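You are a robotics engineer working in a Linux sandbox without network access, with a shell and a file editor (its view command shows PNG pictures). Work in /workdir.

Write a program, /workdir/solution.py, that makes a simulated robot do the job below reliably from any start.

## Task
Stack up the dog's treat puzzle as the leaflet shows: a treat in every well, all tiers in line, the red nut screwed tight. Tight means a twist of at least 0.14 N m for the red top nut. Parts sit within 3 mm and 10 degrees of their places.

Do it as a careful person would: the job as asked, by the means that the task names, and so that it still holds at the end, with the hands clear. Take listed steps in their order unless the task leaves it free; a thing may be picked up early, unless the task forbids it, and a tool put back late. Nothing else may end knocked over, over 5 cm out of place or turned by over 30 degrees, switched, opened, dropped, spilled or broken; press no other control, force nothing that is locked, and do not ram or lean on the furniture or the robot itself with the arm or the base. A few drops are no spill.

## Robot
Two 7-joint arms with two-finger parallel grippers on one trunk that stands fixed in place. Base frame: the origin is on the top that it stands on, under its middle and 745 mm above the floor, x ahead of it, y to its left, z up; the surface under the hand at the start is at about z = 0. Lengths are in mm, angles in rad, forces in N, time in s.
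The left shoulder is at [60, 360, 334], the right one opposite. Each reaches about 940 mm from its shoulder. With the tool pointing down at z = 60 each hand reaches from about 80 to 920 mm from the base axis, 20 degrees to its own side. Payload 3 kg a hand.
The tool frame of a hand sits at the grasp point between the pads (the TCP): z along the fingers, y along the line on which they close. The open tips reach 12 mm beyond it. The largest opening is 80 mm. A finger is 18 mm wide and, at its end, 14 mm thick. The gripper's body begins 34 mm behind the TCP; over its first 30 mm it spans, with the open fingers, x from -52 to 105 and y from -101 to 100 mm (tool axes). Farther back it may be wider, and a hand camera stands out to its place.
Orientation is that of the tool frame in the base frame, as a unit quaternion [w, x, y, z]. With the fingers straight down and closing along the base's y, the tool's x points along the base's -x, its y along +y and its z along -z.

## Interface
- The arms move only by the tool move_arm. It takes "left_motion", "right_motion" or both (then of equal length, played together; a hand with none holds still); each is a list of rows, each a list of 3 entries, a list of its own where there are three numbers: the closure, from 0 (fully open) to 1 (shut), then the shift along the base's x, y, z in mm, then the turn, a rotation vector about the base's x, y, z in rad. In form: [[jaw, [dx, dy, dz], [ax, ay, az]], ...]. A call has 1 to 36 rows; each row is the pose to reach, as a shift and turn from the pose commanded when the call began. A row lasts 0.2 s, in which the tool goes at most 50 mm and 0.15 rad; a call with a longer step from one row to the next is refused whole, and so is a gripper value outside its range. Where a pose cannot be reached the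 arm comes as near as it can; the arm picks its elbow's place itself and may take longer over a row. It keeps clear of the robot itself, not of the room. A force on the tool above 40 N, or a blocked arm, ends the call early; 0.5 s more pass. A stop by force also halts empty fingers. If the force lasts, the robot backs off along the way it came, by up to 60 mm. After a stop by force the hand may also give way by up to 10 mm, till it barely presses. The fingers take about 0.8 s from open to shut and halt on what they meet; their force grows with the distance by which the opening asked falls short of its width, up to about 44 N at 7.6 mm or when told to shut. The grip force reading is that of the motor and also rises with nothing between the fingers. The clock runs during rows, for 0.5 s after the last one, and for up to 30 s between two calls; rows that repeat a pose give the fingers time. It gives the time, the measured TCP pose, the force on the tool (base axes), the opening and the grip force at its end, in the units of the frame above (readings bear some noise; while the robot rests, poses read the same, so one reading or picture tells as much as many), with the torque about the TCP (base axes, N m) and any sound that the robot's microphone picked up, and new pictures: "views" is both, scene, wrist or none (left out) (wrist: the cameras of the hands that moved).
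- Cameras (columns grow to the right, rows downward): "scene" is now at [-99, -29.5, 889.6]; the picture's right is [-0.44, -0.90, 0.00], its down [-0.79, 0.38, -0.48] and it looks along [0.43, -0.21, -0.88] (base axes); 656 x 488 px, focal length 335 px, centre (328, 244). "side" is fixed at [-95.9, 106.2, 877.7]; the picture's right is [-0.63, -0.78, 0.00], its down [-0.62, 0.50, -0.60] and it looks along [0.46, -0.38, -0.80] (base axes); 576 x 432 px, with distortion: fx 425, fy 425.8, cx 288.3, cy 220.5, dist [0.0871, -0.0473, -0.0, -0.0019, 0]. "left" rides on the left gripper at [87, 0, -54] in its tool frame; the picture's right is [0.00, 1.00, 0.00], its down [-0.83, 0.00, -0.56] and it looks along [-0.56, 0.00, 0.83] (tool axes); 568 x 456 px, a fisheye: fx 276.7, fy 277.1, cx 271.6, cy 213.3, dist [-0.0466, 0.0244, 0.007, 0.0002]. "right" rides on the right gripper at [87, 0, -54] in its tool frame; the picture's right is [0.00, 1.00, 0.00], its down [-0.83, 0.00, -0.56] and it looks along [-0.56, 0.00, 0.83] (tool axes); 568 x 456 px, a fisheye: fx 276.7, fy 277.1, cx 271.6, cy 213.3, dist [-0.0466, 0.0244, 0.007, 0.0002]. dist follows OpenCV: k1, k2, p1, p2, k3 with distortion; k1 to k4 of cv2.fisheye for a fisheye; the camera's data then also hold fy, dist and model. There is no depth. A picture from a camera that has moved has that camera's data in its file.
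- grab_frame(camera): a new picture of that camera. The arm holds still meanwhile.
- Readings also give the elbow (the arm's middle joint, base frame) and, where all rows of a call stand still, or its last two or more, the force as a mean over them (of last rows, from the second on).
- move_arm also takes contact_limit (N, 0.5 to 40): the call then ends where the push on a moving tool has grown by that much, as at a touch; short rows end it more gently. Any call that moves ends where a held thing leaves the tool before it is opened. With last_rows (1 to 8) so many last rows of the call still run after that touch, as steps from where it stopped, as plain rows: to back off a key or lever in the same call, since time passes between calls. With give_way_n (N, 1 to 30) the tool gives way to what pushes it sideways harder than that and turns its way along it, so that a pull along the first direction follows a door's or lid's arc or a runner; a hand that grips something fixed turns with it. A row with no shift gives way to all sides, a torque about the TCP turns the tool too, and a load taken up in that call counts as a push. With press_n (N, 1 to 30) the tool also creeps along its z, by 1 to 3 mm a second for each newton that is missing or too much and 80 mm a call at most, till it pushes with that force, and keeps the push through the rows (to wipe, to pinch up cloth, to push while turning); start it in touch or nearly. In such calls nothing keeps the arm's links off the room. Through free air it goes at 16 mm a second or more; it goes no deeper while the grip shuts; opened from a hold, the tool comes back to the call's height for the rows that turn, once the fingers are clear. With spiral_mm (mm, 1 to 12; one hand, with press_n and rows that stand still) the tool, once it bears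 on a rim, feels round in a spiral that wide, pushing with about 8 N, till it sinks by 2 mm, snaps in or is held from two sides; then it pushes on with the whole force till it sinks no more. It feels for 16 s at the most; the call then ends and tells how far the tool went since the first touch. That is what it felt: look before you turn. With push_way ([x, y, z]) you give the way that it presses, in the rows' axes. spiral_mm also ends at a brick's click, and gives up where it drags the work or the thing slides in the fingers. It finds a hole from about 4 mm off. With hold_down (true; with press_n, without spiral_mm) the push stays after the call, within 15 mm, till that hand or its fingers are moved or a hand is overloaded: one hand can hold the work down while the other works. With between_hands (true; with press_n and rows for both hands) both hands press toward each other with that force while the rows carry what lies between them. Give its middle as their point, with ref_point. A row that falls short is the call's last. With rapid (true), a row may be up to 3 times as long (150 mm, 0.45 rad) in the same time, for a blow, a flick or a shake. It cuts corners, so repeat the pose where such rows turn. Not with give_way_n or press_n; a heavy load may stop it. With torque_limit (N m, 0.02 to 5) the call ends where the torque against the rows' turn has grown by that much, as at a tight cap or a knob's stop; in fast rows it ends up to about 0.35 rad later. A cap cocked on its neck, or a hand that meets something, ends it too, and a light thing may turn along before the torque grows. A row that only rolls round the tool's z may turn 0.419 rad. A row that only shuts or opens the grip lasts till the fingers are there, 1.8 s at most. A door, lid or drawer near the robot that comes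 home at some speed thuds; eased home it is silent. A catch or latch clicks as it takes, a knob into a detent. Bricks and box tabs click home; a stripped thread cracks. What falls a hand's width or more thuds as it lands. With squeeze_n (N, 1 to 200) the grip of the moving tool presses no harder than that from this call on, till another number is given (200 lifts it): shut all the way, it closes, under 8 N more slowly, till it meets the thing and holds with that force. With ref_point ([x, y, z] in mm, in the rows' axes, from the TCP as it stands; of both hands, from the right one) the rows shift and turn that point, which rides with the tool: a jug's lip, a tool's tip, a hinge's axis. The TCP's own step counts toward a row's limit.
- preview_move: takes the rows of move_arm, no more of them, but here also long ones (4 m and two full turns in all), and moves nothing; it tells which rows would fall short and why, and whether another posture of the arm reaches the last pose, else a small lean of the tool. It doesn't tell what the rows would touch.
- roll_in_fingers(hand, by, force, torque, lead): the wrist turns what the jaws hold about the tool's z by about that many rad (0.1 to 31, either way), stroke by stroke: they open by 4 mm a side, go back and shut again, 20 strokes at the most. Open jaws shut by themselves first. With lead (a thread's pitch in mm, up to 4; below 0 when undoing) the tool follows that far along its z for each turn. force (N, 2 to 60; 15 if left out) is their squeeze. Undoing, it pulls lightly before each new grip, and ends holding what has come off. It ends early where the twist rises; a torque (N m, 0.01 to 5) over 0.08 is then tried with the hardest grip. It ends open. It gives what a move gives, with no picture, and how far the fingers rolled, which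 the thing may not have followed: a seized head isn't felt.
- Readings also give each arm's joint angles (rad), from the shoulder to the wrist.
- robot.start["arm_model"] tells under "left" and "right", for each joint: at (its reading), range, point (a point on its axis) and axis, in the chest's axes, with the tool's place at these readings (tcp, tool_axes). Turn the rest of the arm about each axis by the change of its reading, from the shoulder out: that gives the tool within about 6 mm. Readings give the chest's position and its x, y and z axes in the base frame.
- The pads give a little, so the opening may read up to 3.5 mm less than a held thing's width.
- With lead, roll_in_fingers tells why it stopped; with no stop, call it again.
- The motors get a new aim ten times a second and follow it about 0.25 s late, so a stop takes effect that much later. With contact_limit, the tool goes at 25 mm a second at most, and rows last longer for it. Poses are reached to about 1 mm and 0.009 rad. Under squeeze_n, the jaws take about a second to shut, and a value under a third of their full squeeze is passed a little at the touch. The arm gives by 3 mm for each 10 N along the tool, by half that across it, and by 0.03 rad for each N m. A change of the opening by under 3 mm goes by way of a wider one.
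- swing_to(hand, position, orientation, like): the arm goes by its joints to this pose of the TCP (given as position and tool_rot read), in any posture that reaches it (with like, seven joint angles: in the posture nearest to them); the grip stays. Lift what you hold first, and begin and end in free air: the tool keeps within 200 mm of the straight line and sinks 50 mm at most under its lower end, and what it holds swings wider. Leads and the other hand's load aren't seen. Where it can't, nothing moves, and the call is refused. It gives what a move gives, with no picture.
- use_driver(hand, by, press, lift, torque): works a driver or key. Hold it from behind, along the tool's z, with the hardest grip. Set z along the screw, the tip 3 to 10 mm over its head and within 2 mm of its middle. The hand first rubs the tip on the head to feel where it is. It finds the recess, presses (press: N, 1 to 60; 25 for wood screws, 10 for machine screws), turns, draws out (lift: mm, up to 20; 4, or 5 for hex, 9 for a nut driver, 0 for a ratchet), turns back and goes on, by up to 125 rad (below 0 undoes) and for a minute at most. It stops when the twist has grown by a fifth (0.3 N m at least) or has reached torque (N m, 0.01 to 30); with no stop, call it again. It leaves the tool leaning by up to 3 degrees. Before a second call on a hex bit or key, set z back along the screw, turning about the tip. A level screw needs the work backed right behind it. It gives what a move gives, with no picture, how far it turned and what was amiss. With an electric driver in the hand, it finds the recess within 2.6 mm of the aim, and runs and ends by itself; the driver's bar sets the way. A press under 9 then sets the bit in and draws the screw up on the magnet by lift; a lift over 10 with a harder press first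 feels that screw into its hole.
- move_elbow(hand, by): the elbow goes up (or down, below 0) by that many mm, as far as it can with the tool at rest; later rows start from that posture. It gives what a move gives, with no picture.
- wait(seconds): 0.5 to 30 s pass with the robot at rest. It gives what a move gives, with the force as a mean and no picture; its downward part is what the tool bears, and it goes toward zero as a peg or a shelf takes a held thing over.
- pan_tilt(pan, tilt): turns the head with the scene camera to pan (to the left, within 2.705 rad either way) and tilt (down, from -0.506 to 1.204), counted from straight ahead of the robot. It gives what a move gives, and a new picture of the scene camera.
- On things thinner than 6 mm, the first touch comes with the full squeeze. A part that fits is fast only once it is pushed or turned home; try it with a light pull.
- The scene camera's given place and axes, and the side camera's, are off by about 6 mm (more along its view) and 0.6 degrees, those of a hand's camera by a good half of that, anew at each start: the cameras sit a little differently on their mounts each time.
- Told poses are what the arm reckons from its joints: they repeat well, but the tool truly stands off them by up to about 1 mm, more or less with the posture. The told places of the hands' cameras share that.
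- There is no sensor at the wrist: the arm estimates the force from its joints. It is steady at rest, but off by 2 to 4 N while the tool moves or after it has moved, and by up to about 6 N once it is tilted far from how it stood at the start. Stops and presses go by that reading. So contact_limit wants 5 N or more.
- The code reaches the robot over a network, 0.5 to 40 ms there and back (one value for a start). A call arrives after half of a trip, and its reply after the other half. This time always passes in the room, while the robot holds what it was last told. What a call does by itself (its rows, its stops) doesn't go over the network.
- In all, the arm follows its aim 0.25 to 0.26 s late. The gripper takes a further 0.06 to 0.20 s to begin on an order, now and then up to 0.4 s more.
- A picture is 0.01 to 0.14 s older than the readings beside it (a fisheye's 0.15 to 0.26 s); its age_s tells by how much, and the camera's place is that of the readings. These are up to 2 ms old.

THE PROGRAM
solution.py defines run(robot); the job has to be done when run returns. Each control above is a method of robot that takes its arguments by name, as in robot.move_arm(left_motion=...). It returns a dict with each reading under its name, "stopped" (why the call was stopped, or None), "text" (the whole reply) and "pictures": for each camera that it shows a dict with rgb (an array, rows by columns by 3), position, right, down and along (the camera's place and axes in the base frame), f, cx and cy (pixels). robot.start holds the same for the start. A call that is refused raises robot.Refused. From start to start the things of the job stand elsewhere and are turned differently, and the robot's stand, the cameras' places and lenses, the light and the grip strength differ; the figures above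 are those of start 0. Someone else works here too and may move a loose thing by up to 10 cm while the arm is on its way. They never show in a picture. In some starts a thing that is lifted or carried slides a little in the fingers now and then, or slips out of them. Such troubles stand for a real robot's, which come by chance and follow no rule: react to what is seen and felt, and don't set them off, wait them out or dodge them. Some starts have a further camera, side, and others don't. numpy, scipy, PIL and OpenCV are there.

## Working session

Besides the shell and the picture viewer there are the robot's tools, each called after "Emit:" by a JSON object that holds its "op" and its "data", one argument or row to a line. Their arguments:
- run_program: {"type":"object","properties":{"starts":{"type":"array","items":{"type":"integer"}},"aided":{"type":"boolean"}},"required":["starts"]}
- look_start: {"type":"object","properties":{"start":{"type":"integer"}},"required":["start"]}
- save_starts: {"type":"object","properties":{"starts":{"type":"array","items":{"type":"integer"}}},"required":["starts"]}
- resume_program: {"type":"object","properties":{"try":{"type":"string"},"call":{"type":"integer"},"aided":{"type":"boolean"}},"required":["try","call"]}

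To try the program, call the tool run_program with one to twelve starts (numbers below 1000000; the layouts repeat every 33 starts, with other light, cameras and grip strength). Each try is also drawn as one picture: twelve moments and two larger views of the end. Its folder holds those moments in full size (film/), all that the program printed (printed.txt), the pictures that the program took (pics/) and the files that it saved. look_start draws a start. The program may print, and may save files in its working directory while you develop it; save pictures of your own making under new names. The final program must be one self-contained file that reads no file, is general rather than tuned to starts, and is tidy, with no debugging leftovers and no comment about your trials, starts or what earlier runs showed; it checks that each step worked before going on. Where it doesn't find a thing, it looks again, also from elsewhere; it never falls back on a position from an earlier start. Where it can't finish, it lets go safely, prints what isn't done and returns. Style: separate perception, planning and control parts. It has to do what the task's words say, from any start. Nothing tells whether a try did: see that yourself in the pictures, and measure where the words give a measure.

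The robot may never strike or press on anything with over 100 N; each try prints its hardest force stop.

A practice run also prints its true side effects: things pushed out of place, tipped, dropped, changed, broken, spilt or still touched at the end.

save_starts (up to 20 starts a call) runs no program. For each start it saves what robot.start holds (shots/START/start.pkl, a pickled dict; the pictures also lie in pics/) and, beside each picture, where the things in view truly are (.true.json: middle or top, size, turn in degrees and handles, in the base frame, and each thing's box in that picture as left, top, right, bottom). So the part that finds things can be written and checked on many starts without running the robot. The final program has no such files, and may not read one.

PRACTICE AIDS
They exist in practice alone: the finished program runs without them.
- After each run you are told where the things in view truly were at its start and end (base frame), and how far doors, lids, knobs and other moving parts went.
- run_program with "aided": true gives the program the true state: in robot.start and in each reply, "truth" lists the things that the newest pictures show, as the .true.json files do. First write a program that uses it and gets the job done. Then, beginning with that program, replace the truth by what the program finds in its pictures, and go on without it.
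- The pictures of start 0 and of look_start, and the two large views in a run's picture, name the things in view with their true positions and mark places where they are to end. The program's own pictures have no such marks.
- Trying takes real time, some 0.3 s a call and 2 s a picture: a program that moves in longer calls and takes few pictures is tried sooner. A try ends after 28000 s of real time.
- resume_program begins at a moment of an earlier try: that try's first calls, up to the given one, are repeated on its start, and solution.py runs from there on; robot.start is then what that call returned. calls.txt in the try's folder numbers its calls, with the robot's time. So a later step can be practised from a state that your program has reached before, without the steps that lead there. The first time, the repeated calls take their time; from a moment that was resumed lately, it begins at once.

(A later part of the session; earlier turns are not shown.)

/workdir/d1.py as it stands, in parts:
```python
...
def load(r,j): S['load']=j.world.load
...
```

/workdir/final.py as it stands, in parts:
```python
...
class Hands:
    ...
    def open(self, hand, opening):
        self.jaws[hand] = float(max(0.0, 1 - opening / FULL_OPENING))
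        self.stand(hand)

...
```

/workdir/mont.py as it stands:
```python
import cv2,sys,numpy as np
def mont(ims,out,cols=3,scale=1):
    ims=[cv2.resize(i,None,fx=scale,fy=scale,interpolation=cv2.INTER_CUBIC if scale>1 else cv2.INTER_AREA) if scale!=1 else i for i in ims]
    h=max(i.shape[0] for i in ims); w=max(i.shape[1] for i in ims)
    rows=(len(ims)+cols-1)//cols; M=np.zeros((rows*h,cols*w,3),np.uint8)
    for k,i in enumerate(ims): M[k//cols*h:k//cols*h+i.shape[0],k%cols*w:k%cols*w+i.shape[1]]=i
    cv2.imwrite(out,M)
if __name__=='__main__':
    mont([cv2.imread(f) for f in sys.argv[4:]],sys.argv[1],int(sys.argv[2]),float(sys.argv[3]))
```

View /workdir/v/m90.png

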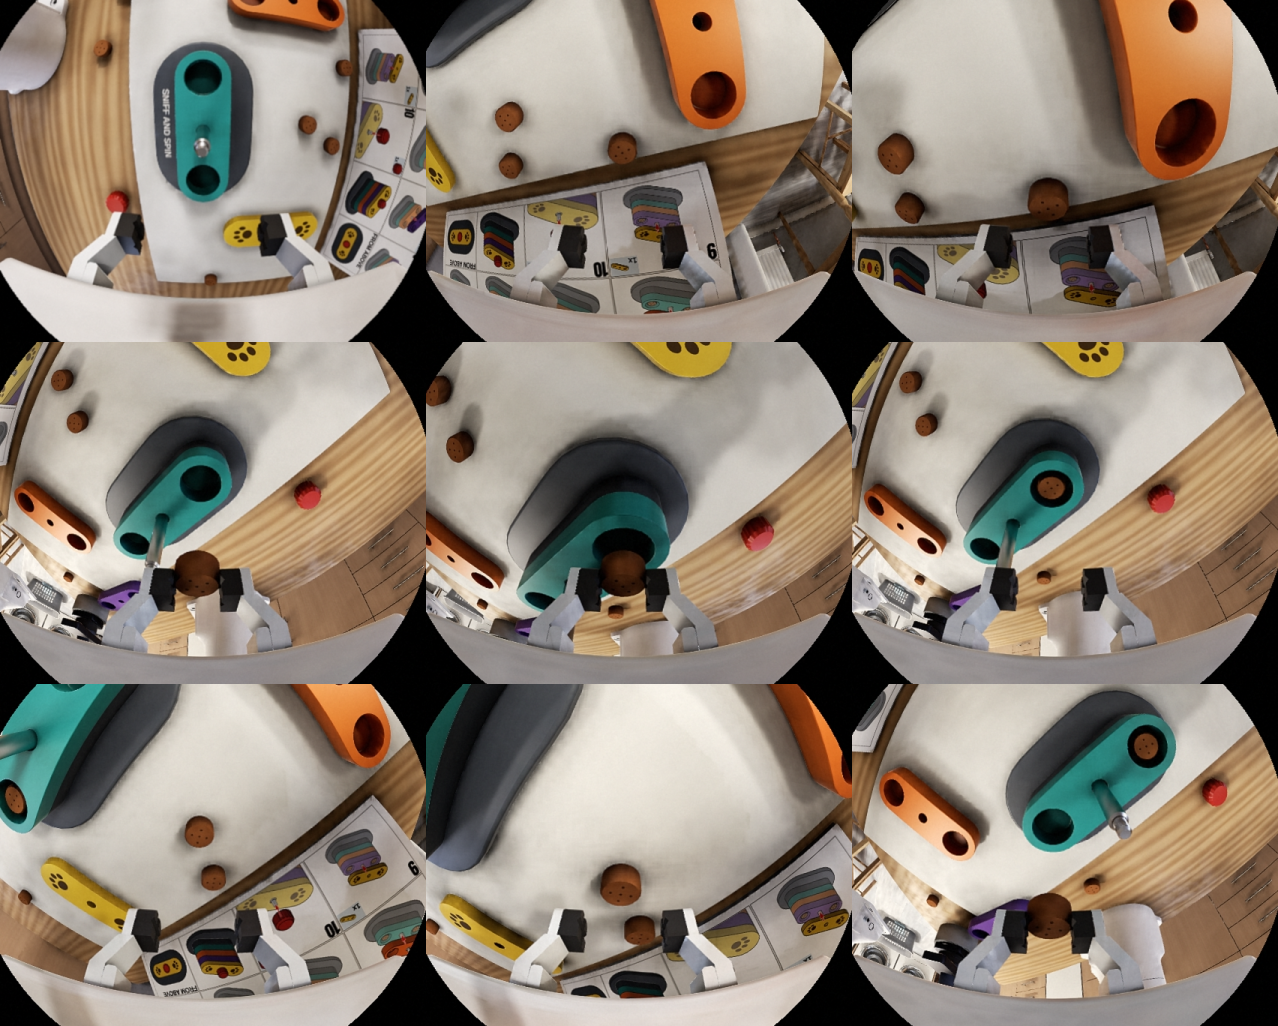

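```bash
cd /workdir && cat runs/028_start50/trace.txt | cut -c1-160; python3 - <<'E'
import pickle
L=pickle.load(open('runs/028_start50/log.pkl','rb'))
for n,k,o in L[::-1]:
    if isinstance(o,dict) and o.get('truth'):
        for t in o['truth']: print(t)
        break
E
```

```text
33 t66 survey 13 parts; mounts [2.3 0.5 1.4] [-0.4 1.4 -1.9]
44 t113 take treat l [396.2 -176.4 18.2] tilt 0  
56 t126   check treat True 1v [0.3 -0.4] true off [0.0 0.7 0.5] tilt 0
66 t138 take treat l [464.8 -362.1 17.9] tilt 0  
80 t151   check treat True 1v [0.6 0.4] true off [-0.7 0.0 0.5] tilt 0
91 t170 take teal r [658.6 -455.6 19.1] tilt 5  
101 t187   check teal True 1v [0.5 -0.1 1.4 -0.2] true off [0.7 -0.7 0.0] tilt 0 yaw 0
136 t239 take treat r [346.0 -404.2 13.3] tilt 29  RELAY
155 t259 take treat r [448.5 -399.1 18.1] tilt 0  
179 t286   check treat False 2v [-1.9 -1.6] true off [-0.7 -1.4 0.5] tilt 0
181 t287   check treat True 1v [0.4 0.8] true off [-0.7 -1.4 0.5] tilt 0
191 t301 take treat r [591.4 -363.0 17.9] tilt 0  
203 t314   check treat True 1v [0.1 0.3] true off [-0.0 -0.7 0.5] tilt 0
215 t332 take orange l [318.2 -70.6 21.4] tilt 0  
224 t350   check orange True 1v [-0.1 -0.1 0.8 -0.0] true off [0.7 -0.7 0.0] tilt 0 yaw 0
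234 t367 take treat l [467.2 -144.3 18.2] tilt 0  
246 t381   check treat True 1v [1.3 -0.6] true off [-0.7 0.0 0.5] tilt 0
256 t398 take treat l [423.9 -98.3 18.3] tilt 0  
268 t411   check treat True 1v [0.9 -0.7] true off [-0.0 0.7 0.5] tilt 0
278 t424 take purple l [263.4 25.9 21.4] tilt 0  
287 t436   check purple True 1v [-0.1 0.0 0.7 0.3] true off [0.7 -0.7 0.0] tilt 0 yaw 1
293 t447 take treat r [444.1 -536.5 7.7] tilt 0 REPLAN 
303 t463 take treat r [444.7 -536.0 8.2] tilt 0  
315 t473   check treat True 1v [0.3 0.1] true off [0.7 0.0 0.5] tilt 0
327 t496 take treat l [260.2 -390.2 8.0] tilt 0  
340 t509   check treat True 1v [0.6 -0.2] true off [-0.0 -0.7 0.5] tilt 0
374 t554 take yellow l [544.0 -239.4 17.2] tilt 0  
385 t567   check yellow True 1v [0.0 -0.1 0.4 0.3] true off [0.7 0.7 0.0] tilt 0 yaw 0
397 t588 take red l [225.3 -302.9 12.0] tilt 0  
424 t817   check red True 1v [0.0 -0.3 3.6 -0.1] true off [-0.0 0.0 0.8] tilt 0
{'name': 'teal puzzle tier', 'centre': [357.0, -265.0, 55.0], 'size': [160.0, 54.0, 22.0], 'yaw': 135.0, 'tilt': 0, 'foot_top_z': [44.0, 66.0]}
{'name': 'orange puzzle tier', 'centre': [357.0, -265.0, 77.0], 'size': [160.0, 54.0, 22.0], 'yaw': -46.0, 'tilt': 0, 'foot_top_z': [66.0, 88.0]}
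{'name': 'purple puzzle tier', 'centre': [357.0, -265.0, 99.0], 'size': [160.0, 54.0, 22.0], 'yaw': -44.0, 'tilt': 0, 'foot_top_z': [88.0, 110.0]}
{'name': 'yellow puzzle cover', 'centre': [357.0, -265.0, 117.0], 'size': [160.0, 54.0, 14.0], 'yaw': -45.0, 'tilt': 0, 'foot_top_z': [110.0, 124.0]}
{'name': 'round dog treat', 'centre': [393.0, -303.0, 56.0], 'size': [24.0, 23.0, 15.0], 'yaw': 180.0, 'tilt': 0, 'foot_top_z': [48.0, 63.0]}
{'name': 'round dog treat', 'centre': [394.0, -302.0, 99.0], 'size': [24.0, 23.0, 15.0], 'yaw': -170.0, 'tilt': 0, 'foot_top_z': [92.0, 107.0]}
{'name': 'round dog treat', 'centre': [394.0, -302.0, 34.0], 'size': [24.0, 23.0, 15.0], 'yaw': -82.0, 'tilt': 0, 'foot_top_z': [26.0, 41.0]}
{'name': 'round dog treat', 'centre': [319.0, -228.0, 99.0], 'size': [24.0, 23.0, 15.0], 'yaw': -86.0, 'tilt': 0, 'foot_top_z': [92.0, 107.0]}
{'name': 'round dog treat', 'centre': [393.0, -302.0, 77.0], 'size': [24.0, 23.0, 15.0], 'yaw': -122.0, 'tilt': 0, 'foot_top_z': [70.0, 85.0]}
{'name': 'round dog treat', 'centre': [319.0, -227.0, 34.0], 'size': [24.0, 23.0, 15.0], 'yaw': -2.0, 'tilt': 0, 'foot_top_z': [26.0, 41.0]}
{'name': 'round dog treat', 'centre': [320.0, -226.0, 78.0], 'size': [24.0, 23.0, 15.0], 'yaw': -79.0, 'tilt': 0, 'foot_top_z': [70.0, 85.0]}
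{'name': 'round dog treat', 'centre': [319.0, -228.0, 56.0], 'size': [24.0, 23.0, 15.0], 'yaw': 115.0, 'tilt': 0, 'foot_top_z': [48.0, 63.0]}
{'name': 'red top nut', 'centre': [357.0, -265.0, 136.0], 'size': [36.0, 36.0, 22.0], 'yaw': 7.0, 'tilt': 0, 'foot_top_z': [125.0, 148.0]}
```

```bash
cd /workdir && sed -n 1,330p src/b_see.py
```

```text
# ======================================================================================
# Perception
# ======================================================================================

def ramp(values, low, high):
    return np.clip((values - low) / (high - low), 0, 1)


class Unknown:
    """A pose to be fitted, with a first belief: its spread in shift and turn along given axes."""

    def __init__(self, pose, spread, axes=None):
        self.pose, self.belief = pose.copy(), pose.copy()
        self.spread = np.asarray(spread, float)
        self.axes = np.eye(3) if axes is None else axes

    def prior(self):
        """The belief's information matrix, and the step that would lead back to it."""
        axes = np.kron(np.eye(2), self.axes)
        back = np.r_[self.belief[:3, 3] - self.pose[:3, 3], turn_between(self.pose, self.belief)]
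        return axes @ np.diag(self.spread ** -2) @ axes.T, back

    def step(self, change):
        self.pose = frame(turn(change[3:]) @ self.pose[:3, :3], self.pose[:3, 3] + change[:3])


class Camera:
    """What is learned of one camera: how it really sits on its mount, and its white."""

    def __init__(self):
        self.mount = Unknown(np.eye(4), (3, 3, 5, 0.006, 0.006, 0.006))
        self.white = np.full(3, 200.0)


class View:
    """One picture with its geometry, and colour layers that run from 0 to 1."""
    LENS_CIRCLE, HAND_ROW = 278, 378

    def __init__(self, picture, camera, tool=None, opening=None):
        self.rgb, self.camera, self.tool = np.asarray(picture["rgb"]), camera, tool
        axes = np.array([picture["right"], picture["down"], picture["along"]], float).T
        self.told = frame(Rotation.from_matrix(axes).as_matrix(), picture["position"])
        self.focal = np.array([picture["f"], picture.get("fy", picture["f"])])
        self.centre = np.array([picture["cx"], picture["cy"]])
        self.fisheye = picture["dist"] if picture.get("model") == "fisheye" else None
        self.sway = Unknown(np.eye(4), (0.4, 0.4, 0.4, 0.001, 0.001, 0.001))  # of the arm, off its readings
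        self.white, self.opening, self.layers = camera.white, opening, {}
        self.mask_hand()

    def mask_hand(self):
        self.clear = np.zeros(self.rgb.shape[:2], np.uint8)
        self.clear[2:-2, 2:-2] = 1
        if self.tool is not None:
            rows, columns = np.indices(self.clear.shape)
            x, y = columns - self.centre[0], rows - self.centre[1]
            self.clear[(np.hypot(x, y) > self.LENS_CIRCLE) | (rows > self.HAND_ROW - x * x / 900)] = 0
            for corners in box_corners(hand_boxes(self.opening)[:4]):
                self.blot(self.clear, carry(self.tool, corners))

    @property
    def pose(self):
        return self.told @ self.camera.mount.pose @ self.sway.pose

    def project(self, points):
        local = carry(inverse(self.pose), points)
        if self.fisheye is None:
            return local[..., :2] / np.maximum(local[..., 2:], 1.0) * self.focal + self.centre
        off_axis = np.maximum(np.hypot(local[..., 0], local[..., 1]), 1e-9)
        angle = np.arctan2(off_axis, local[..., 2])
        bent = angle * np.polyval([*self.fisheye[::-1], 1], np.minimum(angle, 1.3) ** 2)
        return local[..., :2] * (bent / off_axis)[..., None] * self.focal + self.centre

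    def blot(self, mask, points):
        """Sets a mask to 0 over the outline of a convex thing."""
        pixels = np.clip(self.project(points), -5000, 5000).round().astype(np.int32)
        cv2.fillConvexPoly(mask, cv2.convexHull(pixels), 0)

    def without(self, solids):
        """A copy in which these (prism, pose) pairs are masked out."""
        view = copy.copy(self)
        view.clear = self.clear.copy()
        for shape, pose in solids:
            self.blot(view.clear, carry(pose, shape.rims()))
        return view

    @staticmethod
    def read(image, pixels, smooth=True):
        flat = np.clip(pixels, -9, 9999).reshape(-1, pixels.shape[-2], 2).astype(np.float32)
        values = cv2.remap(image, flat, None, cv2.INTER_LINEAR if smooth else cv2.INTER_NEAREST)
        return values.reshape(pixels.shape[:-1] + image.shape[2:])

    def sees(self, points):
        return self.read(self.clear, self.project(points), smooth=False) > 0

    def balance(self, board=None):
        """Takes white from the board, or else from what is brightest in the picture."""
        if board is None:
            colours = self.rgb[self.clear > 0][::7].astype(float)
        else:
            points = carry(board, np.mgrid[-295:296:8, -140:141:8, :1].reshape(3, -1).T)
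            pixels = self.project(points)[self.sees(points)]
            count, _ = np.histogramdd(pixels, (36, 30), ((0, 660), (0, 490)))
            colours = self.read(self.rgb, pixels).astype(float) if (count > 0).sum() > 40 else np.zeros((0, 3))
        colours = colours[np.ptp(np.log(colours + 5), axis=1) < 0.4]
        if len(colours) > 30:
            brightness = colours.min(1)
            low, high = np.percentile(brightness, (70, 95) if board is None else (45, 90))
            self.white = self.camera.white = np.median(colours[(brightness >= low) & (brightness <= high)], 0)
            self.layers.clear()

    def layer(self, name, pixels):
        """The values of a colour layer at these pixels."""
        if not self.layers:
            self.layers.update(colour_layers(self.rgb, self.white))
        return self.read(self.layers[name], pixels) / np.float32(255)


def colour_layers(rgb, white):
    """How much each pixel looks like each thing, from 0 to 255. Wood, treats and the orange tier share
    their hue, and are told apart by how red they are for their brightness."""
    logs = np.log(cv2.GaussianBlur(rgb / np.float32(white), (0, 0), 0.8) + 0.04)
    red, yellow, light = logs[..., 0] - logs[..., 1], logs[..., 1] - logs[..., 2], logs.mean(2)
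    hue, strength = np.degrees(np.arctan2(yellow, red)), np.hypot(red, yellow)

    def hued(middle, width, least):
        return ramp(np.abs(wrap(hue - middle, 360)), width + 5, width - 5) * ramp(strength, 0.6 * least, 1.4 * least)

    over_wood = red - np.interp(light, (-1.5, -0.7, -0.3, 0.1), (0.36, 0.28, 0.21, 0.09))
    over_treat = red - np.interp(light, (-1.5, -0.8, -0.4, 0.0), (0.68, 0.50, 0.32, 0.10))
    warm = hued(47, 19, 0.25) * ramp(over_wood, 0.03, 0.19)
    grey = ramp(strength, 0.24, 0.12)
    layers = {
        "teal": hued(180, 35, 0.25), "purple": hued(-60, 28, 0.18), "yellow": hued(84, 13, 0.5),
        "red": hued(6, 18, 0.5), "treat": warm, "orange": warm * ramp(over_treat, -0.12, 0.1),
        "wood": hued(55, 22, 0.2) * (1 - warm), "pale": grey * ramp(light, -1.0, -0.6),
        "dark": ramp(strength, 0.4, 0.25) * ramp(light, -0.3, -0.8),
    }
    light = np.int16(255 * light)
    return {"light": light, "shade": -light, **{name: np.uint8(255 * layer) for name, layer in layers.items()}}


# ---- fitting outlines ----

class Body(Unknown):
    """A rigid thing to be fitted: (prism, its place in the thing, colour layer) for each piece."""

    def __init__(self, pieces, pose, spread, axes=None, views=None):
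        super().__init__(pose, spread, axes)
        self.pieces, self.views = pieces, views
        self.quality, self.seen = 0.0, 0.0


def prism_edges(shape, pose, eye, layer, spacing):
    """(layer, points, tangents, outward directions) for the edges of a prism that an eye sees.
    Across each edge, going outward, the layer's value falls."""
    eye = carry(inverse(pose), eye)
    points, normals = shape.outline(spacing)
    tangents = np.cross(UP, normals)
    profile = shape.profile()
    slopes = [(0, -1), *[(z1 - z0, in1 - in0) for (in0, z0), (in1, z1) in zip(profile, profile[1:])], (0, 1)]
    faces = [unit(normals * out + UP * up) for out, up in slopes]
    edges = []
    for (inset, z), below, above in zip(profile, faces, faces[1:]):
        rim = points - normals * inset + UP * z
        outline = (((eye - rim) * below).sum(1) > 0) != (((eye - rim) * above).sum(1) > 0)
        edges.append((layer, rim[outline], tangents[outline], (below + above)[outline]))
    if not shape.half and np.hypot(*eye[:2]) > shape.radius:
        foot, top = (z for inset, z in profile if not inset)
        zs = np.arange(foot + 1.5, top - 1, spacing)
        for way in (1, -1):
            normal = about_z(np.arctan2(eye[1], eye[0]) + way * np.arccos(shape.radius / np.hypot(*eye[:2])))[:, 0]
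            line = normal * shape.radius + np.outer(zs, UP)
            edges.append((layer, line, 0 * line + UP, 0 * line + normal))
    if abs(eye[2]) > shape.height / 2:
        for x, radius in shape.openings if eye[2] > 0 else shape.underside:
            ring, normals = Prism(0, radius, 0).outline(spacing)
            middle = (x, 0, np.sign(eye[2]) * shape.height / 2)
            edges.append(("shade", ring + middle, np.cross(UP, normals), normals))
    axes = pose[:3, :3].T
    return [(name, carry(pose, where), along @ axes, out @ axes) for name, where, along, out in edges if len(where)]


def find_edges(view, layer, points, tangents, outward, search):
    """Looks across predicted edges. For those in sight it gives the points, how the picture
    position answers to their shift, the distance to the edge found (px), and its strength."""
    both = view.project(points + np.vstack([np.zeros(3), np.eye(3)])[:, None] * 0.5)
    pixels, slopes = both[0], (both[1:] - both[0]).transpose(1, 2, 0) * 2
    along = unit(np.einsum("nij,nj->ni", slopes, tangents))
    normals = along[:, ::-1] * (1, -1)
    answer = np.einsum("ni,nij->nj", normals, slopes)
    sign = np.where((answer * outward).sum(1) < 0, -1.0, 1.0)[:, None]
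    normals, answer = normals * sign, answer * sign
    offsets = np.arange(-search - 3, search + 3.1, 0.5)
    lines = pixels[:, None] + offsets[:, None] * normals[:, None]
    clear = view.read(view.clear, lines, smooth=False) > 0
    seen = clear[:, np.abs(offsets) <= 2].all(1)
    if not seen.any():
        return points[:0], answer[:0], offsets[:0], offsets[:0]
    lines, clear = lines[seen], clear[seen]
    values = view.layer(layer, lines)
    fall = np.clip(np.roll(values, 5, 1) - np.roll(values, -5, 1), 0, 1)
    colours = np.sqrt(view.read(view.rgb, lines) / view.white)
    change = np.linalg.norm(gaussian_filter1d(colours, 1.8, axis=1, order=1), axis=2)
    score = change * np.minimum(fall, 0.4) * clear * (np.abs(offsets) <= search)
    best = np.clip((score / (1 + (offsets / search) ** 2)).argmax(1), 1, len(offsets) - 2)
    rows = np.arange(len(best))
    before, at, after = (change[rows, best + k] for k in (-1, 0, 1))
    nudge = np.clip((after - before) / np.maximum(2 * (2 * at - before - after), 1e-6), -1, 1) * 0.5
    strength = ramp(fall[rows, best], 0.08, 0.35) * (score[rows, best] > 0)
    return points[seen], answer[seen], offsets[best] + nudge, strength


def fit(bodies, views, searches=(8, 5, 3, 2), cameras=False):
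    """Moves bodies, and the cameras too if asked, till their edges lie on those in the pictures."""
    unknowns = list(bodies)
    if cameras:
        unknowns += [*{view.camera.mount for view in views}, *(view.sway for view in views)]
    slots = {unknown: slice(6 * k, 6 * k + 6) for k, unknown in enumerate(unknowns)}
    for search in searches:
        information, pull = np.zeros((6 * len(unknowns),) * 2), np.zeros(6 * len(unknowns))
        for body in bodies:
            agreeing = expected = seen = 0.0
            for view in body.views or views:
                eye = view.pose[:3, 3]
                spacing = max(2.0, np.linalg.norm(body.pose[:3, 3] - eye) / 85)
                for shape, place, layer in body.pieces:
                    wide = 3 if shape.half > 100 else 1
                    for name, *edge in prism_edges(shape, body.pose @ place, eye, layer, spacing * wide):
                        points, answer, distance, strength = find_edges(view, name, *edge, search)
                        weight = strength / (1 + (distance / (0.2 + 0.3 * search)) ** 2) ** 1.5
                        rows = np.zeros((len(points), len(pull)))
                        rows[:, slots[body]] = np.c_[answer, np.cross(points - body.pose[:3, 3], answer)]
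                        if cameras:
                            axes = view.told[:3, :3]
                            rows[:, slots[view.camera.mount]] = rows[:, slots[view.sway]] = -np.c_[
                                answer @ axes, np.cross(points - eye, answer) @ axes]
                        information += rows.T @ (rows * weight[:, None]) * 0.5
                        pull += rows.T @ (weight * distance) * 0.5
                        agreeing += (strength * np.exp(-(distance / 1.3) ** 2)).sum()
                        expected, seen = expected + len(edge[0]), seen + len(points)
            body.quality, body.seen = agreeing / max(seen, 12), seen / max(expected, 1)
        for unknown in unknowns:
            slot, (prior, back) = slots[unknown], unknown.prior()
            information[slot, slot] += prior
            pull[slot] += prior @ back
        change = np.linalg.solve(information, pull)
        for unknown in unknowns:
            unknown.step(change[slots[unknown]])


LYING = (30, 30, 0.1, 0.001, 0.001, 0.5)  # the spread of a thing that lies flat on a known surface


def board_body(pose):
    return Body([(BOARD, shift(z=-BOARD.height / 2), "pale")], pose, LYING)


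def leaflet_body(pose):
    return Body([(SHEET, SHEET_PLACE, "pale")], pose, LYING)


def base_body(pose, bare=True):
    wells = [(BOSS, BASE[1][1], "dark")] if bare else []
    return Body([(PLATE, BASE[0][1], "dark")] + wells, pose, LYING)


def part_body(kind, pose, spread=LYING, axes=None):
    return Body([(SHAPES[kind], np.eye(4), kind)], pose, spread, axes)


# ---- searching from above ----

class Plan:
    """A raster over the table, onto which pictures are laid as if seen from straight above."""

    def __init__(self, centre, reach, step):
        self.step = step
        offsets = np.arange(-reach, reach + step, step, dtype=float)
        xs, ys = np.meshgrid(centre[0] + offsets, centre[1] + offsets)
        self.points = np.stack([xs, ys, 0 * xs], -1)

    def lay(self, views, layer, heights, masks=None):
        """The mean of a layer over the views, at the given heights; near views count for more."""
        points = self.points + np.multiply.outer(heights, UP)
        total, weights = np.zeros(points.shape[:2]), 1e-3
        for k, view in enumerate(views):
            pixels = view.project(points)
            weight = view.read(view.clear if masks is None else masks[k], pixels, smooth=False)
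            weight = weight * (300 / np.linalg.norm(points - view.pose[:3, 3], axis=-1)) ** 3
            total, weights = total + weight * view.layer(layer, pixels), weights + weight
        return (total / weights).astype(np.float32)

    def match(self, image, zones, reach, yaws):
        """For each cell the best score of a pattern over the yaws, and that yaw. zones gives
        (weight, mask) pairs for points in the pattern's frame."""
        offsets = np.arange(-(reach // self.step), reach // self.step + 1) * self.step
        xs, ys = np.meshgrid(offsets, offsets)
        scores = []
        for yaw in yaws:
            local = np.stack([xs, ys, 0 * xs], -1) @ about_z(yaw)
            kernel = sum(weight * mask / mask.sum() for weight, mask in zones(local))
            scores.append(cv2.filter2D(image, -1, kernel.astype(np.float32), borderType=cv2.BORDER_CONSTANT))
        return np.max(scores, 0), np.asarray(yaws)[np.argmax(scores, 0)]

    def peaks(self, match, least, count=1):
        """(score, level pose at z = 0) of the best matches."""
        score, yaw = match
        cells = np.argwhere((score == maximum_filter(score, int(22 / self.step) | 1)) & (score > least))
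        cells = sorted(map(tuple, cells), key=lambda cell: -score[cell])[:count]
        return [(score[cell], level(*self.points[cell], yaw[cell])) for cell in cells]

    def find(self, image, shape, ring, least, count=1, allowed=True):
        """Where an image is high inside a shape's outline and low in a ring round it."""
        def zones(local):
            outside = shape.outside(local)
            return (1, outside < -1), (-1, (outside > 4) & (outside < 4 + ring))

        reach = np.hypot(shape.half, shape.half_across) + shape.radius + ring + 4
        turns = int(np.clip(shape.half / 1.7, 1, 60))
        score, yaw = self.match(image, zones, reach, np.arange(turns) * np.pi / turns)
        return self.peaks((score * allowed, yaw), least, count)


def find_stage(view):
    """The board, the base and the leaflet, roughly, from a picture of the head camera; or None."""
    view.balance()
    eye, axis = view.pose[:3, 3], view.pose[:3, 2]
    plan = Plan(eye + axis * min(eye[2] / max(-axis[2], 0.1), 1100), 750, 5)
```

```bash
cd /workdir && sed -n 330,650p src/b_see.py
```

```text
    plan = Plan(eye + axis * min(eye[2] / max(-axis[2], 0.1), 1100), 750, 5)

    def laid(layer):
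        return plan.lay([view], layer, BOARD.height)

    found = plan.find(laid("pale") - 1.5 * laid("wood"), BOARD, 22, 0.8)
    if not found:
        return None
    board = shift(z=BOARD.height) @ found[0][1]
    view.balance(board)
    off_board = BOARD.outside(carry(inverse(board), plan.points))
    bases = plan.find(plan.lay([view], "dark", BOARD.height + 15), PLATE, 20, 0.4, allowed=off_board < -45)

    def lower_edge(local):
        x, y = np.abs(local[..., 0]) - LEAFLET_WIDTH / 2, local[..., 1]
        return ((1, (x < -5) & (y > 4) & (y < 40)), (-1, (x < 0) & (y < -2) & (y > -20)),
                *[(-0.5, (x > 12) & (x < 40) & (np.abs(y - 2) < 14) & (local[..., 0] * side > 0)) for side in (1, -1)])

    paper = (plan.lay([view], "pale", 0.0) - plan.lay([view], "wood", 0.0)) * (off_board > 4)
    facing = np.arctan2(axis[1], axis[0]) - np.pi / 2
    edges = plan.match(paper, lower_edge, 260, facing + np.radians(np.arange(-100, 101, 2)))
    leaflets = [(score + 2 * printed(view, pose), pose) for score, pose in plan.peaks(edges, 1.0, 60)]
    if not bases or not leaflets:
        return None
    return World(board, shift(z=BOARD.height) @ bases[0][1], max(leaflets, key=lambda pair: pair[0])[1])


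def printed(view, leaflet):
    """How much of the sheet's face is covered with print, if the leaflet stands at this pose."""
    patch = np.mgrid[-45:46:6, -35:36:6, :1].reshape(3, -1).T
    middles = np.mgrid[-150:151:100, -100:61:80, :1].reshape(3, -1).T
    points = carry(leaflet @ SHEET_PLACE, middles[:, None] + patch)
    light = view.layer("light", view.project(points))
    return ramp(np.median(np.abs(np.diff(light)), axis=1), 0.01, 0.05).mean()


def settle_stage(world, views):
    """Fits the board, the base and the leaflet in the hands' pictures, and with them how the
    cameras sit. Returns whether the base was found."""
    for view in views:
        view.balance(world.board)
    board, base, leaflet = board_body(world.board), base_body(world.base), leaflet_body(world.leaflet)
    fit([board, base, leaflet], views, (30, 22, 15, 10, 7))
    world.board, world.base, world.leaflet = board.pose, base.pose, leaflet.pose
    find_parts(world, views, ("teal", "orange", "purple", "yellow"))
    parts = [part_body(part.kind, part.pose, spread_of(part.pose)) for part in world.parts]
    fit([board, base, *parts], views, (7, 5, 4, 3, 2, 2), cameras=True)
    fit([leaflet], views)
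    for view in views:
        view.mask_hand()
    world.board, world.base, world.leaflet, world.parts = board.pose, base.pose, leaflet.pose, []
    return base.quality > 0.3


def spread_of(pose):
    return LYING if slope_of(pose) < 0.02 else (30, 30, 3, 0.1, 0.1, 0.5)


def open_ground(world, view, kind):
    """A mask of the pixels in which a loose part of this kind may show."""
    strip = Prism(LEAFLET_WIDTH / 14, 0, 1, half_across=SHEET.half_across)
    sheet = [(strip, world.leaflet @ SHEET_PLACE @ shift(k * LEAFLET_WIDTH / 7)) for k in range(-3, 4)]
    alike = [(part.shape, part.pose) for part in world.parts if {part.kind, kind} <= {"treat", "orange"}]
    return view.without(sheet + alike).clear


def lowered(world, shape, pose):
    """The pose moved up or down till the part rests on the board or the table."""
    skin = carry(pose, shape.skin(3))
    return shift(z=-(skin[:, 2] - world.ground(skin)).min()) @ pose


def leaning_body(world, kind, guess, downhill, angle):
    shape = SHAPES[kind]
    axes = np.stack([np.cross(UP, downhill), -downhill, UP], 1)
    pose = frame(turn(axes[:, 0] * angle) @ about_z(yaw_of(guess)), guess[:3, 3])
    spread = (30, 30, 3, 0.1, 0.1, 0.5) if shape.half else (30, 30, 1, 0.08, 0.03, 0.5)
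    return part_body(kind, lowered(world, shape, pose), spread, axes)


MARKS = {TIER: (1, WELLS), COVER: (1, WELLS), NUT: (-1, NUT.underside), TREAT: (1, ())}


def marks_agree(shape, pose, views):
    """Above 0 if the pictures show the dark marks on the face that has them at this pose, below 0 if
    on the other face. The marks are a tier's wells, the cover's paw prints and the nut's hole."""
    marked_side, marks = MARKS[shape]
    vote = 0.0
    for view, (x, radius) in product(views, marks):
        facing = unit(carry(inverse(pose), view.pose[:3, 3]) - (x, 0, 0))[2]
        radii = (0.2 * radius, 0.5 * radius, 0.8 * radius, radius + 4.5)
        rings = np.multiply.outer(radii, Prism(0, 1, 0).outline(0.3)[0])
        points = carry(pose, rings + (x, 0, np.sign(facing) * shape.height / 2))
        if abs(facing) > 0.3 and view.sees(points).mean() > 0.9:
            light = view.layer("light", view.project(points))
            darker = np.median(light[3]) - np.percentile(light[:3], 25)
            vote += facing * marked_side * (2 * ramp(darker, 0.1, 0.4) - 1)
    return vote


def resting_bodies(world, kind, guess):
    """The part near a guess as it would lie flat, and as it would lean on the board's edge or lie on its side."""
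    shape, middle, steps = SHAPES[kind], guess[:3, 3], np.eye(3)[:2]
    outward = unit(np.r_[world.off_board(middle + steps) - world.off_board(middle - steps), 0])
    off_board = world.off_board(carry(guess, shape.outline(4)[0]))
    floors = {BOARD.height * (off_board < 0).any(), BOARD.height * (world.off_board(middle) < 6)}
    askew = []
    if np.abs(off_board).min() < 8:
        angles = (0.12, 0.28) if shape.half else (0.42, 0.6)
        leaning = [leaning_body(world, kind, guess, outward, angle) for angle in angles]
        askew += [body for body in leaning if Part(kind, body.pose).foot < 5]
    if not shape.half:
        floor = float(world.support(middle))
        floors = floors | {floor} if floor < 25 else {floor}
        yaws = np.arctan2(outward[1], outward[0]) + np.radians(np.arange(-75, 76, 30))
        askew += [part_body(kind, level(*middle[:2], floor + shape.radius, yaw) @ frame(about_y(np.pi / 2)))
                  for yaw in yaws]
    return [part_body(kind, level(*middle[:2], z + shape.height / 2, yaw_of(guess))) for z in floors], askew


def tumbled_bodies(kind, guess, views):
    """The part at any height and in any attitude, where its colour shows in all the pictures.
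    Each body comes from a random search that narrows down on the best of its draws."""
    shape, dice = SHAPES[kind], np.random.default_rng(0)
    rims = shape.rims(14 if shape.half else 8)
    starts = [(roll, 0, 0) for roll in (0, 0.5, -0.5, 1.1, -1.1, 1.57)] + [(0, 0.8, 0), (0, -0.8, 0)]
    if not shape.half:
        starts = [about_z(yaw)[:, 0] * tilt for tilt in (0.4, 1.1) for yaw in np.arange(6) * np.pi / 3]
    bodies = []
    for start in starts:
        axes = about_z(yaw_of(guess))
        mean, spread = np.r_[guess[:2, 3], 45, 0, 0, 0], np.array([20, 20, 25, 0.08, 0.3, 0.3])
        for _ in range(10):
            draws = dice.normal(mean, spread, (150, 6))
            points = rims @ (axes @ turn(draws[:, 3:]) @ turn(start)).transpose(0, 2, 1) + draws[:, None, :3]
            score = sum(np.maximum(view.layer(kind, view.project(points)), 0.3 * ~view.sees(points)) for view in views)
            best = draws[np.argsort((score * (points[..., 2] > -2)).sum(1))[-20:]]
            mean, spread = best.mean(0), 0.3 * spread + 0.8 * best.std(0)
        pose = frame(axes @ turn(mean[3:]) @ turn(start), mean[:3])
        bodies.append(part_body(kind, pose, (20, 20, 20, 0.4, 0.4, 0.4)))
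    return bodies


def sights_of(world, part, views):
    """The views, with what may hide a part masked out."""
    return [view.without(world.occluders(part, view.pose[:3, 3])) for view in views]


def examine(world, kind, guess, views):
    """The best fit of a part near a guess. Of fits that are about as good, the simpler one wins."""
    shape = SHAPES[kind]

    def best_of(bodies, searches=(9, 6, 4, 3, 2)):
        for body in bodies:
            body.views = sights_of(world, Part(kind, body.pose), views)
            fit([body], [], searches)
        best = max(bodies, key=lambda body: body.quality)
        if (marks_agree(shape, best.pose, views) or best.pose[:3, 2] @ guess[:3, 2]) < 0:
            best.pose, best.belief = turned_over(best.pose), turned_over(best.belief)
            fit([best], [], searches)
        return best

    flat, askew = resting_bodies(world, kind, guess)
    best = flat = best_of(flat)
    askew = best_of(askew + [part_body(kind, guess, spread_of(guess))])
    if askew.quality > 1.08 * flat.quality:
        best = askew
    if best.quality < 0.75 and len(views) > 1:
        searches = (14, 14, 10, 10, 7, 5, 3) * bool(shape.half) + (9, 7, 7, 5, 5, 4, 3, 2)
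        tumbled = best_of(tumbled_bodies(kind, guess, flat.views), searches)
        near = apart(tumbled.pose, guess) < shape.half + shape.radius + 8
        if near and tumbled.quality > best.quality + (0.1 if shape.half else 0.2):
            best = tumbled
    return best


def find_parts(world, views, kinds=("teal", "orange", "purple", "yellow", "red", "treat")):
    """Adds to the world the loose parts that it lacks, as far as these pictures show them."""
    plan = Plan(world.board[:2, 3], 560, 2.5)
    for kind in kinds:
        shape = SHAPES[kind]
        if not world.lacking(kind):
            continue
        floor = world.ground if shape.half else world.support
        masks = [open_ground(world, view, kind) for view in views]
        image = plan.lay(views, kind, floor(plan.points) + shape.height * 0.65, masks)
        found = []
        for score, guess in plan.find(image, shape, 8, 0.2, 2 * world.lacking(kind) + 1):
            part = Part(kind, raised(guess, floor(guess[:3, 3]) + shape.height / 2))
            part.views = best_views(world, part, views)
            if part.views:
                body = examine(world, kind, part.pose, part.views)
                part.pose = body.pose
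                found += [(body.quality + score + 0.05 * len(part.views), part)] * int(body.quality > 0.3)
        for _, part in sorted(found, key=lambda pair: -pair[0]):
            alone = all(np.linalg.norm((part.pose - other.pose)[:3, 3]) > 14 for other in world.parts)
            if world.lacking(kind) and alone:
                world.parts.append(part)


def best_views(world, part, views, count=4):
    """The nearest views that show a part."""
    around = part.pose[:3, 3] + np.array([(0, 0, 0), (9, 0, 0), (-9, 0, 0), (0, 9, 0), (0, -9, 0)])
    showing = [view for view, sight in zip(views, sights_of(world, part, views)) if sight.sees(around).mean() > 0.5]
    return sorted(showing, key=lambda view: np.linalg.norm((view.pose - part.pose)[:3, 3]))[:count]


# ---- following things while the job goes on ----

def follow_parts(world, view, target=None):
    """Refits the loose parts near the camera, and looks for those that are not where they were.
    A target that is not found any more is struck off."""
    missing = []
    for part in world.loose():
        if part is not target and np.linalg.norm(part.pose[:3, 3] - view.pose[:3, 3]) > 300:
            continue
        body = part_body(part.kind, part.pose, spread_of(part.pose))
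        fit([body], sights_of(world, part, [view]), (12, 8, 5, 3, 2))
        if body.seen < 0.4 and part is not target:
            continue
        if body.quality < 0.25:
            missing.append(part)
            continue
        part.views = [view] + part.views[-3:] * int(apart(body.pose, part.pose) < 5)
        if part is target:
            body = examine(world, part.kind, body.pose, part.views)
        else:
            fit([body], sights_of(world, part, part.views), (3, 2))
        part.pose = body.pose
    world.parts = [part for part in world.parts if part not in missing]
    find_parts(world, [view])
    for part in missing:
        if part is not target and world.lacking(part.kind) > (target in missing and part.kind == target.kind):
            world.parts.append(part)


def follow_stack(world, views):
    """Refits the base from its plate and from the top of the stack. Returns whether it was seen."""
    slab, before = world.top_slab(), world.base
    shape, layer = (slab.shape, slab.kind) if slab else (PLATE, "dark")
    for searches in ((6, 4, 3, 2, 2), (14, 10, 6, 4, 3, 2, 2)):
        slabs = [(part.shape, part.pose) for part in world.parts if part.shape.half]
        top = base = base_body(world.base, bare=slab is None)
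        base.views = [view.without(world.post() + slabs) for view in views]
        if slab:
            top = part_body(slab.kind, slab.pose)
            top.views = [view.without(world.post()) for view in views]
        top.spread[2] = 0.6
        fit([base, top] if slab else [base], [], searches)
        if top.quality > 0.3 and top.seen > 0.2:
            yaw = yaw_of(base.pose)
            if slab and (base.quality < 0.55 or base.seen < 0.4):
                yaw = yaw_of(world.base) + turn_between(slab.pose, top.pose)[2]
            world.move_base(level(*top.pose[:2, 3], world.base[2, 3], yaw))
            if slab:
                slab.pose = at_height(top.pose, slab.pose[2, 3])
            return True
        plan = Plan(world.base[:2, 3], 160, 2.5)
        height = slab.pose[2, 3] + shape.height / 2 if slab else BOARD.height + 15
        for _, found in plan.find(plan.lay(views[-1:], layer, height), shape, 10, 0.35):
            yaw = yaw_of(world.base) + wrap(yaw_of(found) - yaw_of(world.base), np.pi)
            world.move_base(level(*found[:2, 3], world.base[2, 3], yaw))
    world.move_base(before)
    return False


def pinpoint(part, views):
    """Refits a part's place from the pictures of one approach, which share the arm's own error."""
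    body = part_body(part.kind, part.pose, (5, 5, 0.6, 0.001, 0.001, 0.05 if part.shape.half else 0.001))
    fit([body], views, (3, 2, 2))
    if body.quality > 0.3:
        part.pose = body.pose


def follow_load(load, view):
    """Refits how the load sits between the fingers. One picture cannot tell how far off a small
    part is, so one that has slid no longer counts as sitting true."""
    slab = bool(load.part.shape.half)
    spread = (6, 1.5, 3, 0.005, 0.1, 0.01) if slab else (5, 2, 0.01, 0.001, 0.001, 0.001)
    near, far = (part_body(load.part.kind, view.tool @ load.in_hand, spread, view.tool[:3, :3]) for _ in range(2))
    fit([near], [view], (6, 4, 3, 2))
    fit([far], [view], (25, 16, 10, 6, 4, 3, 2))
    body = far if far.quality > near.quality + 0.1 else near
    if body.quality < 0.3:
        return
    seen = inverse(view.tool) @ body.pose
    if slab or abs(seen[0, 3] - load.in_hand[0, 3]) > 3.5:
        load.in_hand, load.square, load.sightings = seen, load.square and slab, []
        return
    load.sightings.append(seen)
    load.in_hand = load.in_hand + (seen - load.in_hand) / (len(load.sightings) + np.array([[1], [0], [1], [1]]))


def fit_disc(views, seat, radius, z, layer):
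    """The seat, shifted to where the pictures show a level disc at height z over it; or None."""
    body = Body([(Prism(0, radius, 0.01), shift(z=z), layer)], seat, (5, 5, 0.01, 0.001, 0.001, 0.001))
    fit([body], views, (8, 6, 4, 3, 2))
    return body.pose if body.quality > 0.55 else None


def fit_well(views, seat):
    """A treat's seat, refitted from the rim of its well."""
    found = fit_disc(views, seat, WELL_RADIUS, WELL_DEPTH - TREAT.height / 2, "shade")
    return seat if found is None or apart(found, seat) > 3 else found


def fit_treat_in_well(views, seat):
    """The pose of the treat that lies flat in a well, or None."""
    return fit_disc(views, seat, TREAT.radius - 0.6, TREAT.height / 2, "light")


def fit_on_post(kind, views, seat):
    """The pose of a slab or the nut that sits on the post, at whatever height and twist; or None."""
    twists = (0, 0.25, -0.25) if SHAPES[kind].half else (0,)
    bodies = [part_body(kind, seat @ level(0, 0, z, twist), (0.5, 0.5, 6, 0.001, 0.001, 0.3))
              for z, twist in product((0, 6, 12), twists)]
    for body in bodies:
        fit([body], views, (7, 5, 3, 2))
    body = max(bodies, key=lambda body: body.quality)
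    return body.pose if body.quality > 0.35 and apart(body.pose, seat) < 4 else None
```

```bash
cd /workdir && grep -h "check \(teal\|orange\|purple\|yellow\)" runs/028_start*/trace.txt | awk '{print $4,$5,$6,$7,$8,$9,$10,"true yaw",$NF}' | sort | column -t | head -70; python3 - <<'E'
import pickle,glob,numpy as np
for d in sorted(glob.glob('runs/028_start*')):
    L=pickle.load(open(d+'/log.pkl','rb'))
    base=None;T=None
    for n,k,o in L:
        if isinstance(o,dict) and o.get('truth'):
            for t in o['truth']:
                if t['name']=='puzzle base': base=t
            if sum(t['name']=='round dog treat' and t['centre'][2]>30 for t in o['truth'])==8 and any('nut' in t['name'] and t['centre'][2]>130 for t in o['truth']): T=o['truth']
    if T is None: print(d,'none'); continue
    nut=[t for t in T if 'nut' in t['name']][0]; a=np.radians(base['yaw']); ax=np.array([np.cos(a),np.sin(a)]); ay=np.array([-ax[1],ax[0]])
    out=[]
    for t in sorted([t for t in T if 'treat' in t['name']],key=lambda t:t['centre'][2]):
        v=np.array(t['centre'][:2])-nut['centre'][:2]; out.append(np.hypot(abs(v@ax)-53,v@ay))
    print(d[-2:],base['centre'][:2],nut['centre'][:2],base['yaw'],[round(((t['yaw']-base['yaw']+90)%180-90)) for t in T if 'tier' in t['name'] or 'cover' in t['name']],np.round(out,1))
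E
```

```text
50 [357.0, -265.0] [357.0, -265.0] -45.0 [0, -1, 1, 0] [0.7 0.7 1.6 0.7 1.6 1.6 0.7 0.7]
54 [357.0, -265.0] [357.0, -265.0] -45.0 [0, 0, 0, 0] [0.7 1.6 0.7 0.7 0.7 0.7 0.7 1.6]
55 [357.0, -265.0] [357.0, -265.0] -45.0 [0, 0, 0, 0] [1.6 0.7 1.6 0.7 0.7 0.7 0.7 1.6]
56 [322.0, -230.0] [322.0, -230.0] -45.0 [0, 0, 0, -1] [0.7 1.6 0.7 0.7 0.7 0.7 0.7 0.7]
57 [356.0, -262.0] [356.0, -262.0] -47.0 [0, 0, 0, 0] [0.3 2.  1.4 1.2 0.3 1.1 1.2 0.9]
58 [357.0, -265.0] [357.0, -265.0] -45.0 [0, 0, 0, 0] [0.7 0.7 0.7 1.6 1.6 1.6 0.7 0.7]
59 [356.0, -264.0] [356.0, -264.0] -45.0 [0, 0, 1, -1] [0.7 0.7 1.6 0.7 0.7 0.7 0.7 0.7]
60 [352.0, -260.0] [352.0, -260.0] -43.0 [0, -1, 0, -1] [0.8 1.2 1.4 0.9 1.1 2.  1.5 1.7]
61 [357.0, -265.0] [357.0, -265.0] -45.0 [0, 0, 0, 0] [0.7 0.7 0.7 0.7 2.1 0.7 0.7 0.7]
62 [286.0, -336.0] [286.0, -336.0] -45.0 [-1, 0, 0, 0] [0.7 0.7 0.7 1.6 0.7 0.7 0.7 0.7]
63 [357.0, -265.0] [357.0, -265.0] -45.0 [0, 0, 0, 0] [0.7 0.7 0.7 0.7 0.7 0.7 0.7 0.7]
65 [364.0, -267.0] [364.0, -267.0] -45.0 [0, -1, -1, 0] [0.7 0.7 0.7 1.6 2.1 2.1 2.9 0.7]bash: column: command not found
```

```bash
cd /workdir && for d in runs/028_start*; do grep -h "check \(teal\|orange\|purple\|yellow\)" $d/trace.txt | awk -v d=${d: -2} '{printf "%s %s %s %s %s %s true %s | ", (NR==1?d:""),$4,$7,$8,$9,$10,$NF} END{print ""}'; done; grep -n "" runs/029_start78/calls.txt | sed -n 225,345p | awk '{printf "%s %s %s; ",$1,$2,$4}' | sed 's/[0-9]*://g'
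```

```text
50 teal [0.5 -0.1 1.4 -0.2] true 0 |  orange [-0.1 -0.1 0.8 -0.0] true 0 |  purple [-0.1 0.0 0.7 0.3] true 1 |  yellow [0.0 -0.1 0.4 0.3] true 0 | 
54 teal [0.3 -0.1 1.5 0.2] true 0 |  orange [0.2 -0.5 1.2 -0.1] true 0 |  purple [0.2 -0.3 1.2 -0.2] true 0 |  yellow [-0.5 -0.5 1.5 -0.2] true 0 | 
55 teal [-0.0 -0.3 1.0 -0.2] true 0 |  orange [0.1 -0.4 0.5 -0.2] true 0 |  purple [0.3 -0.0 0.6 0.4] true 0 |  yellow [0.4 -0.7 0.9 -0.0] true 0 | 
56 teal [0.6 -0.2 1.0 0.2] true 0 |  orange [-0.3 -0.2 1.0 -0.0] true 0 |  purple [0.0 -0.3 1.3 0.1] true 0 |  yellow [-0.4 -0.3 1.4 -0.5] true 0 | 
57 teal [0.4 -0.4 1.0 -0.0] true 0 |  orange [-0.4 -0.5 0.8 0.1] true 0 |  purple [0.0 0.3 0.8 -0.1] true 0 |  yellow [0.9 -0.5 0.6 0.2] true 0 | 
58 teal [0.1 -0.0 1.1 0.2] true 0 |  orange [0.0 -0.5 0.5 -0.2] true 0 |  purple [0.1 -0.6 1.1 -0.1] true 0 |  yellow [-0.6 -0.6 1.1 0.1] true 0 | 
59 teal [-0.1 -0.1 1.2 0.1] true 0 |  orange [0.1 -0.4 1.0 -0.1] true 0 |  purple [2.5 -0.5 0.8 0.3] true 1 |  yellow [-0.4 -0.4 0.5 -0.1] true 0 | 
60 teal [-0.3 0.0 0.7 0.1] true 0 |  orange [0.2 -0.9 0.6 -1.4] true -1 |  purple [-0.0 0.6 0.2 0.2] true 0 |  yellow [-0.4 -0.1 -1.8 -0.2] true 0 | 
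61 teal [0.6 -0.4 0.8 0.2] true 0 |  orange [-0.2 -0.3 0.7 -0.2] true 0 |  purple [0.4 -0.2 0.4 0.1] true 0 |  yellow [0.3 -0.5 0.5 0.0] true 0 | 
62 teal [-0.4 -0.8 -1.2 -0.8] true -1 |  orange [0.0 0.2 1.2 0.3] true 0 |  purple [0.2 -0.0 1.0 0.0] true 0 |  yellow [0.0 -0.9 0.2 -0.3] true 0 | 
63 teal [0.2 0.1 1.2 -0.0] true 0 |  orange [-0.2 -0.2 0.8 -0.2] true 0 |  purple [0.1 -0.8 0.4 -0.2] true 0 |  yellow [0.4 -1.1 0.6 0.2] true 0 | 
65 teal [0.1 -0.1 1.4 0.1] true 0 |  orange [-1.3 -1.2 0.6 0.1] true 0 |  purple [-0.6 -0.3 0.6 -0.3] true 0 |  yellow [-0.2 -0.8 0.8 -0.2] true 0 | 
225 363.3 grab_frame; 226 365.4 move_arm; 227 366.8 swing_to; 228 367.8 wait; 229 367.8 grab_frame; 230 372.1 swing_to; 231 373.1 wait; 232 373.1 grab_frame; 233 379.5 swing_to; 234 380.5 wait; 235 380.5 grab_frame; 236 385.8 swing_to; 237 386.5 move_arm; 238 387.5 wait; 239 387.5 grab_frame; 240 390.2 move_arm; 241 391.2 wait; 242 391.2 grab_frame; 243 394.0 move_arm; 244 396.1 move_arm; 245 397.4 move_arm; 246 399.4 swing_to; 247 400.3 move_arm; 248 401.3 wait; 249 401.3 grab_frame; 250 402.5 move_arm; 251 403.5 wait; 252 403.5 grab_frame; 253 404.3 move_arm; 254 405.3 move_arm; 255 406.2 move_arm; 256 407.5 move_arm; 257 408.5 wait; 258 408.5 grab_frame; 259 411.0 swing_to; 260 412.0 wait; 261 412.0 grab_frame; 262 416.4 swing_to; 263 418.1 move_arm; 264 422.6 swing_to; 265 423.5 move_arm; 266 424.5 wait; 267 424.5 grab_frame; 268 425.8 move_arm; 269 427.6 move_arm; 270 428.9 move_arm; 271 429.9 move_arm; 272 431.2 move_arm; 273 432.2 wait; 274 432.2 grab_frame; 275 439.4 swing_to; 276 440.3 move_arm; 277 441.3 wait; 278 441.3 grab_frame; 279 444.4 move_arm; 280 445.4 wait; 281 445.5 grab_frame; 282 447.2 move_arm; 283 448.8 move_arm; 284 450.1 move_arm; 285 457.1 swing_to; 286 458.1 wait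; 287 458.1 grab_frame; 288 459.5 move_arm; 289 462.6 move_arm; 290 464.4 move_arm; 291 465.7 move_arm; 292 466.7 wait; 293 466.7 grab_frame; 294 471.4 swing_to; 295 475.1 swing_to; 296 476.0 move_arm; 297 477.0 wait; 298 477.0 grab_frame; 299 478.7 move_arm; 300 479.7 wait; 301 479.7 grab_frame; 302 482.9 move_arm; 303 485.2 move_arm; 304 486.6 move_arm; 305 488.9 swing_to; 306 489.9 wait; 307 489.9 grab_frame; 308 490.9 move_arm; 309 491.9 wait; 310 491.9 grab_frame; 311 492.7 move_arm; 312 493.6 move_arm; 313 494.5 move_arm; 314 496.6 move_arm; 315 497.6 wait; 316 497.6 grab_frame; 317 502.6 swing_to; 318 507.2 swing_to; 319 508.4 move_arm; 320 509.4 wait; 321 509.4 grab_frame; 322 512.3 move_arm; 323 513.3 wait; 324 513.3 grab_frame; 325 516.5 move_arm; 326 518.8 move_arm; 327 520.1 move_arm; 328 521.1 wait; 329 521.1 grab_frame; 330 525.1 swing_to; 331 528.4 swing_to; 332 529.4 wait; 333 529.4 grab_frame; 334 530.9 move_arm; 335 532.5 swing_to; 336 533.2 move_arm; 337 534.2 wait; 338 534.2 grab_frame; 339 535.2 move_arm; 340 536.2 move_arm; 341 537.1 move_arm; 342 538.1 move_arm; 343 539.6 move_arm; 344 541.7 swing_to; 345 543.1 swing_to; 
```

```bash
cd /workdir && python3 mont.py v/m78.png 4 0.56 runs/029_start78/pics/{309_left,313_left,316_left,323_left,329_left,334_right,337_right,344_right,347_right,353_right,359_left,362_left,367_left,371_left,376_left,387_left}.png; cat runs/029_start78/printed.txt; grep -v "move_arm$\|wait$\|grab_frame$\|swing_to$" runs/029_start78/calls.txt; ls runs/029_start78/film
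```

```text
Trying again: the treat needs another grip
Trying again: the left arm finds no way to its goal
The puzzle is stacked and its nut is tight.
407 662.6 s roll_in_fingers
409 691.6 s roll_in_fingers
411 721.6 s roll_in_fingers
413 751.7 s roll_in_fingers
415 781.4 s roll_in_fingers
417 810.8 s roll_in_fingers
419 825.9 s roll_in_fingers
421 839.0 s roll_in_fingers
00_0s.png
01_29s.png
02_58s.png
03_119s.png
04_154s.png
05_198s.png
06_262s.png
07_331s.png
08_409s.png
09_509s.png
10_663s.png
11_846s.png
```

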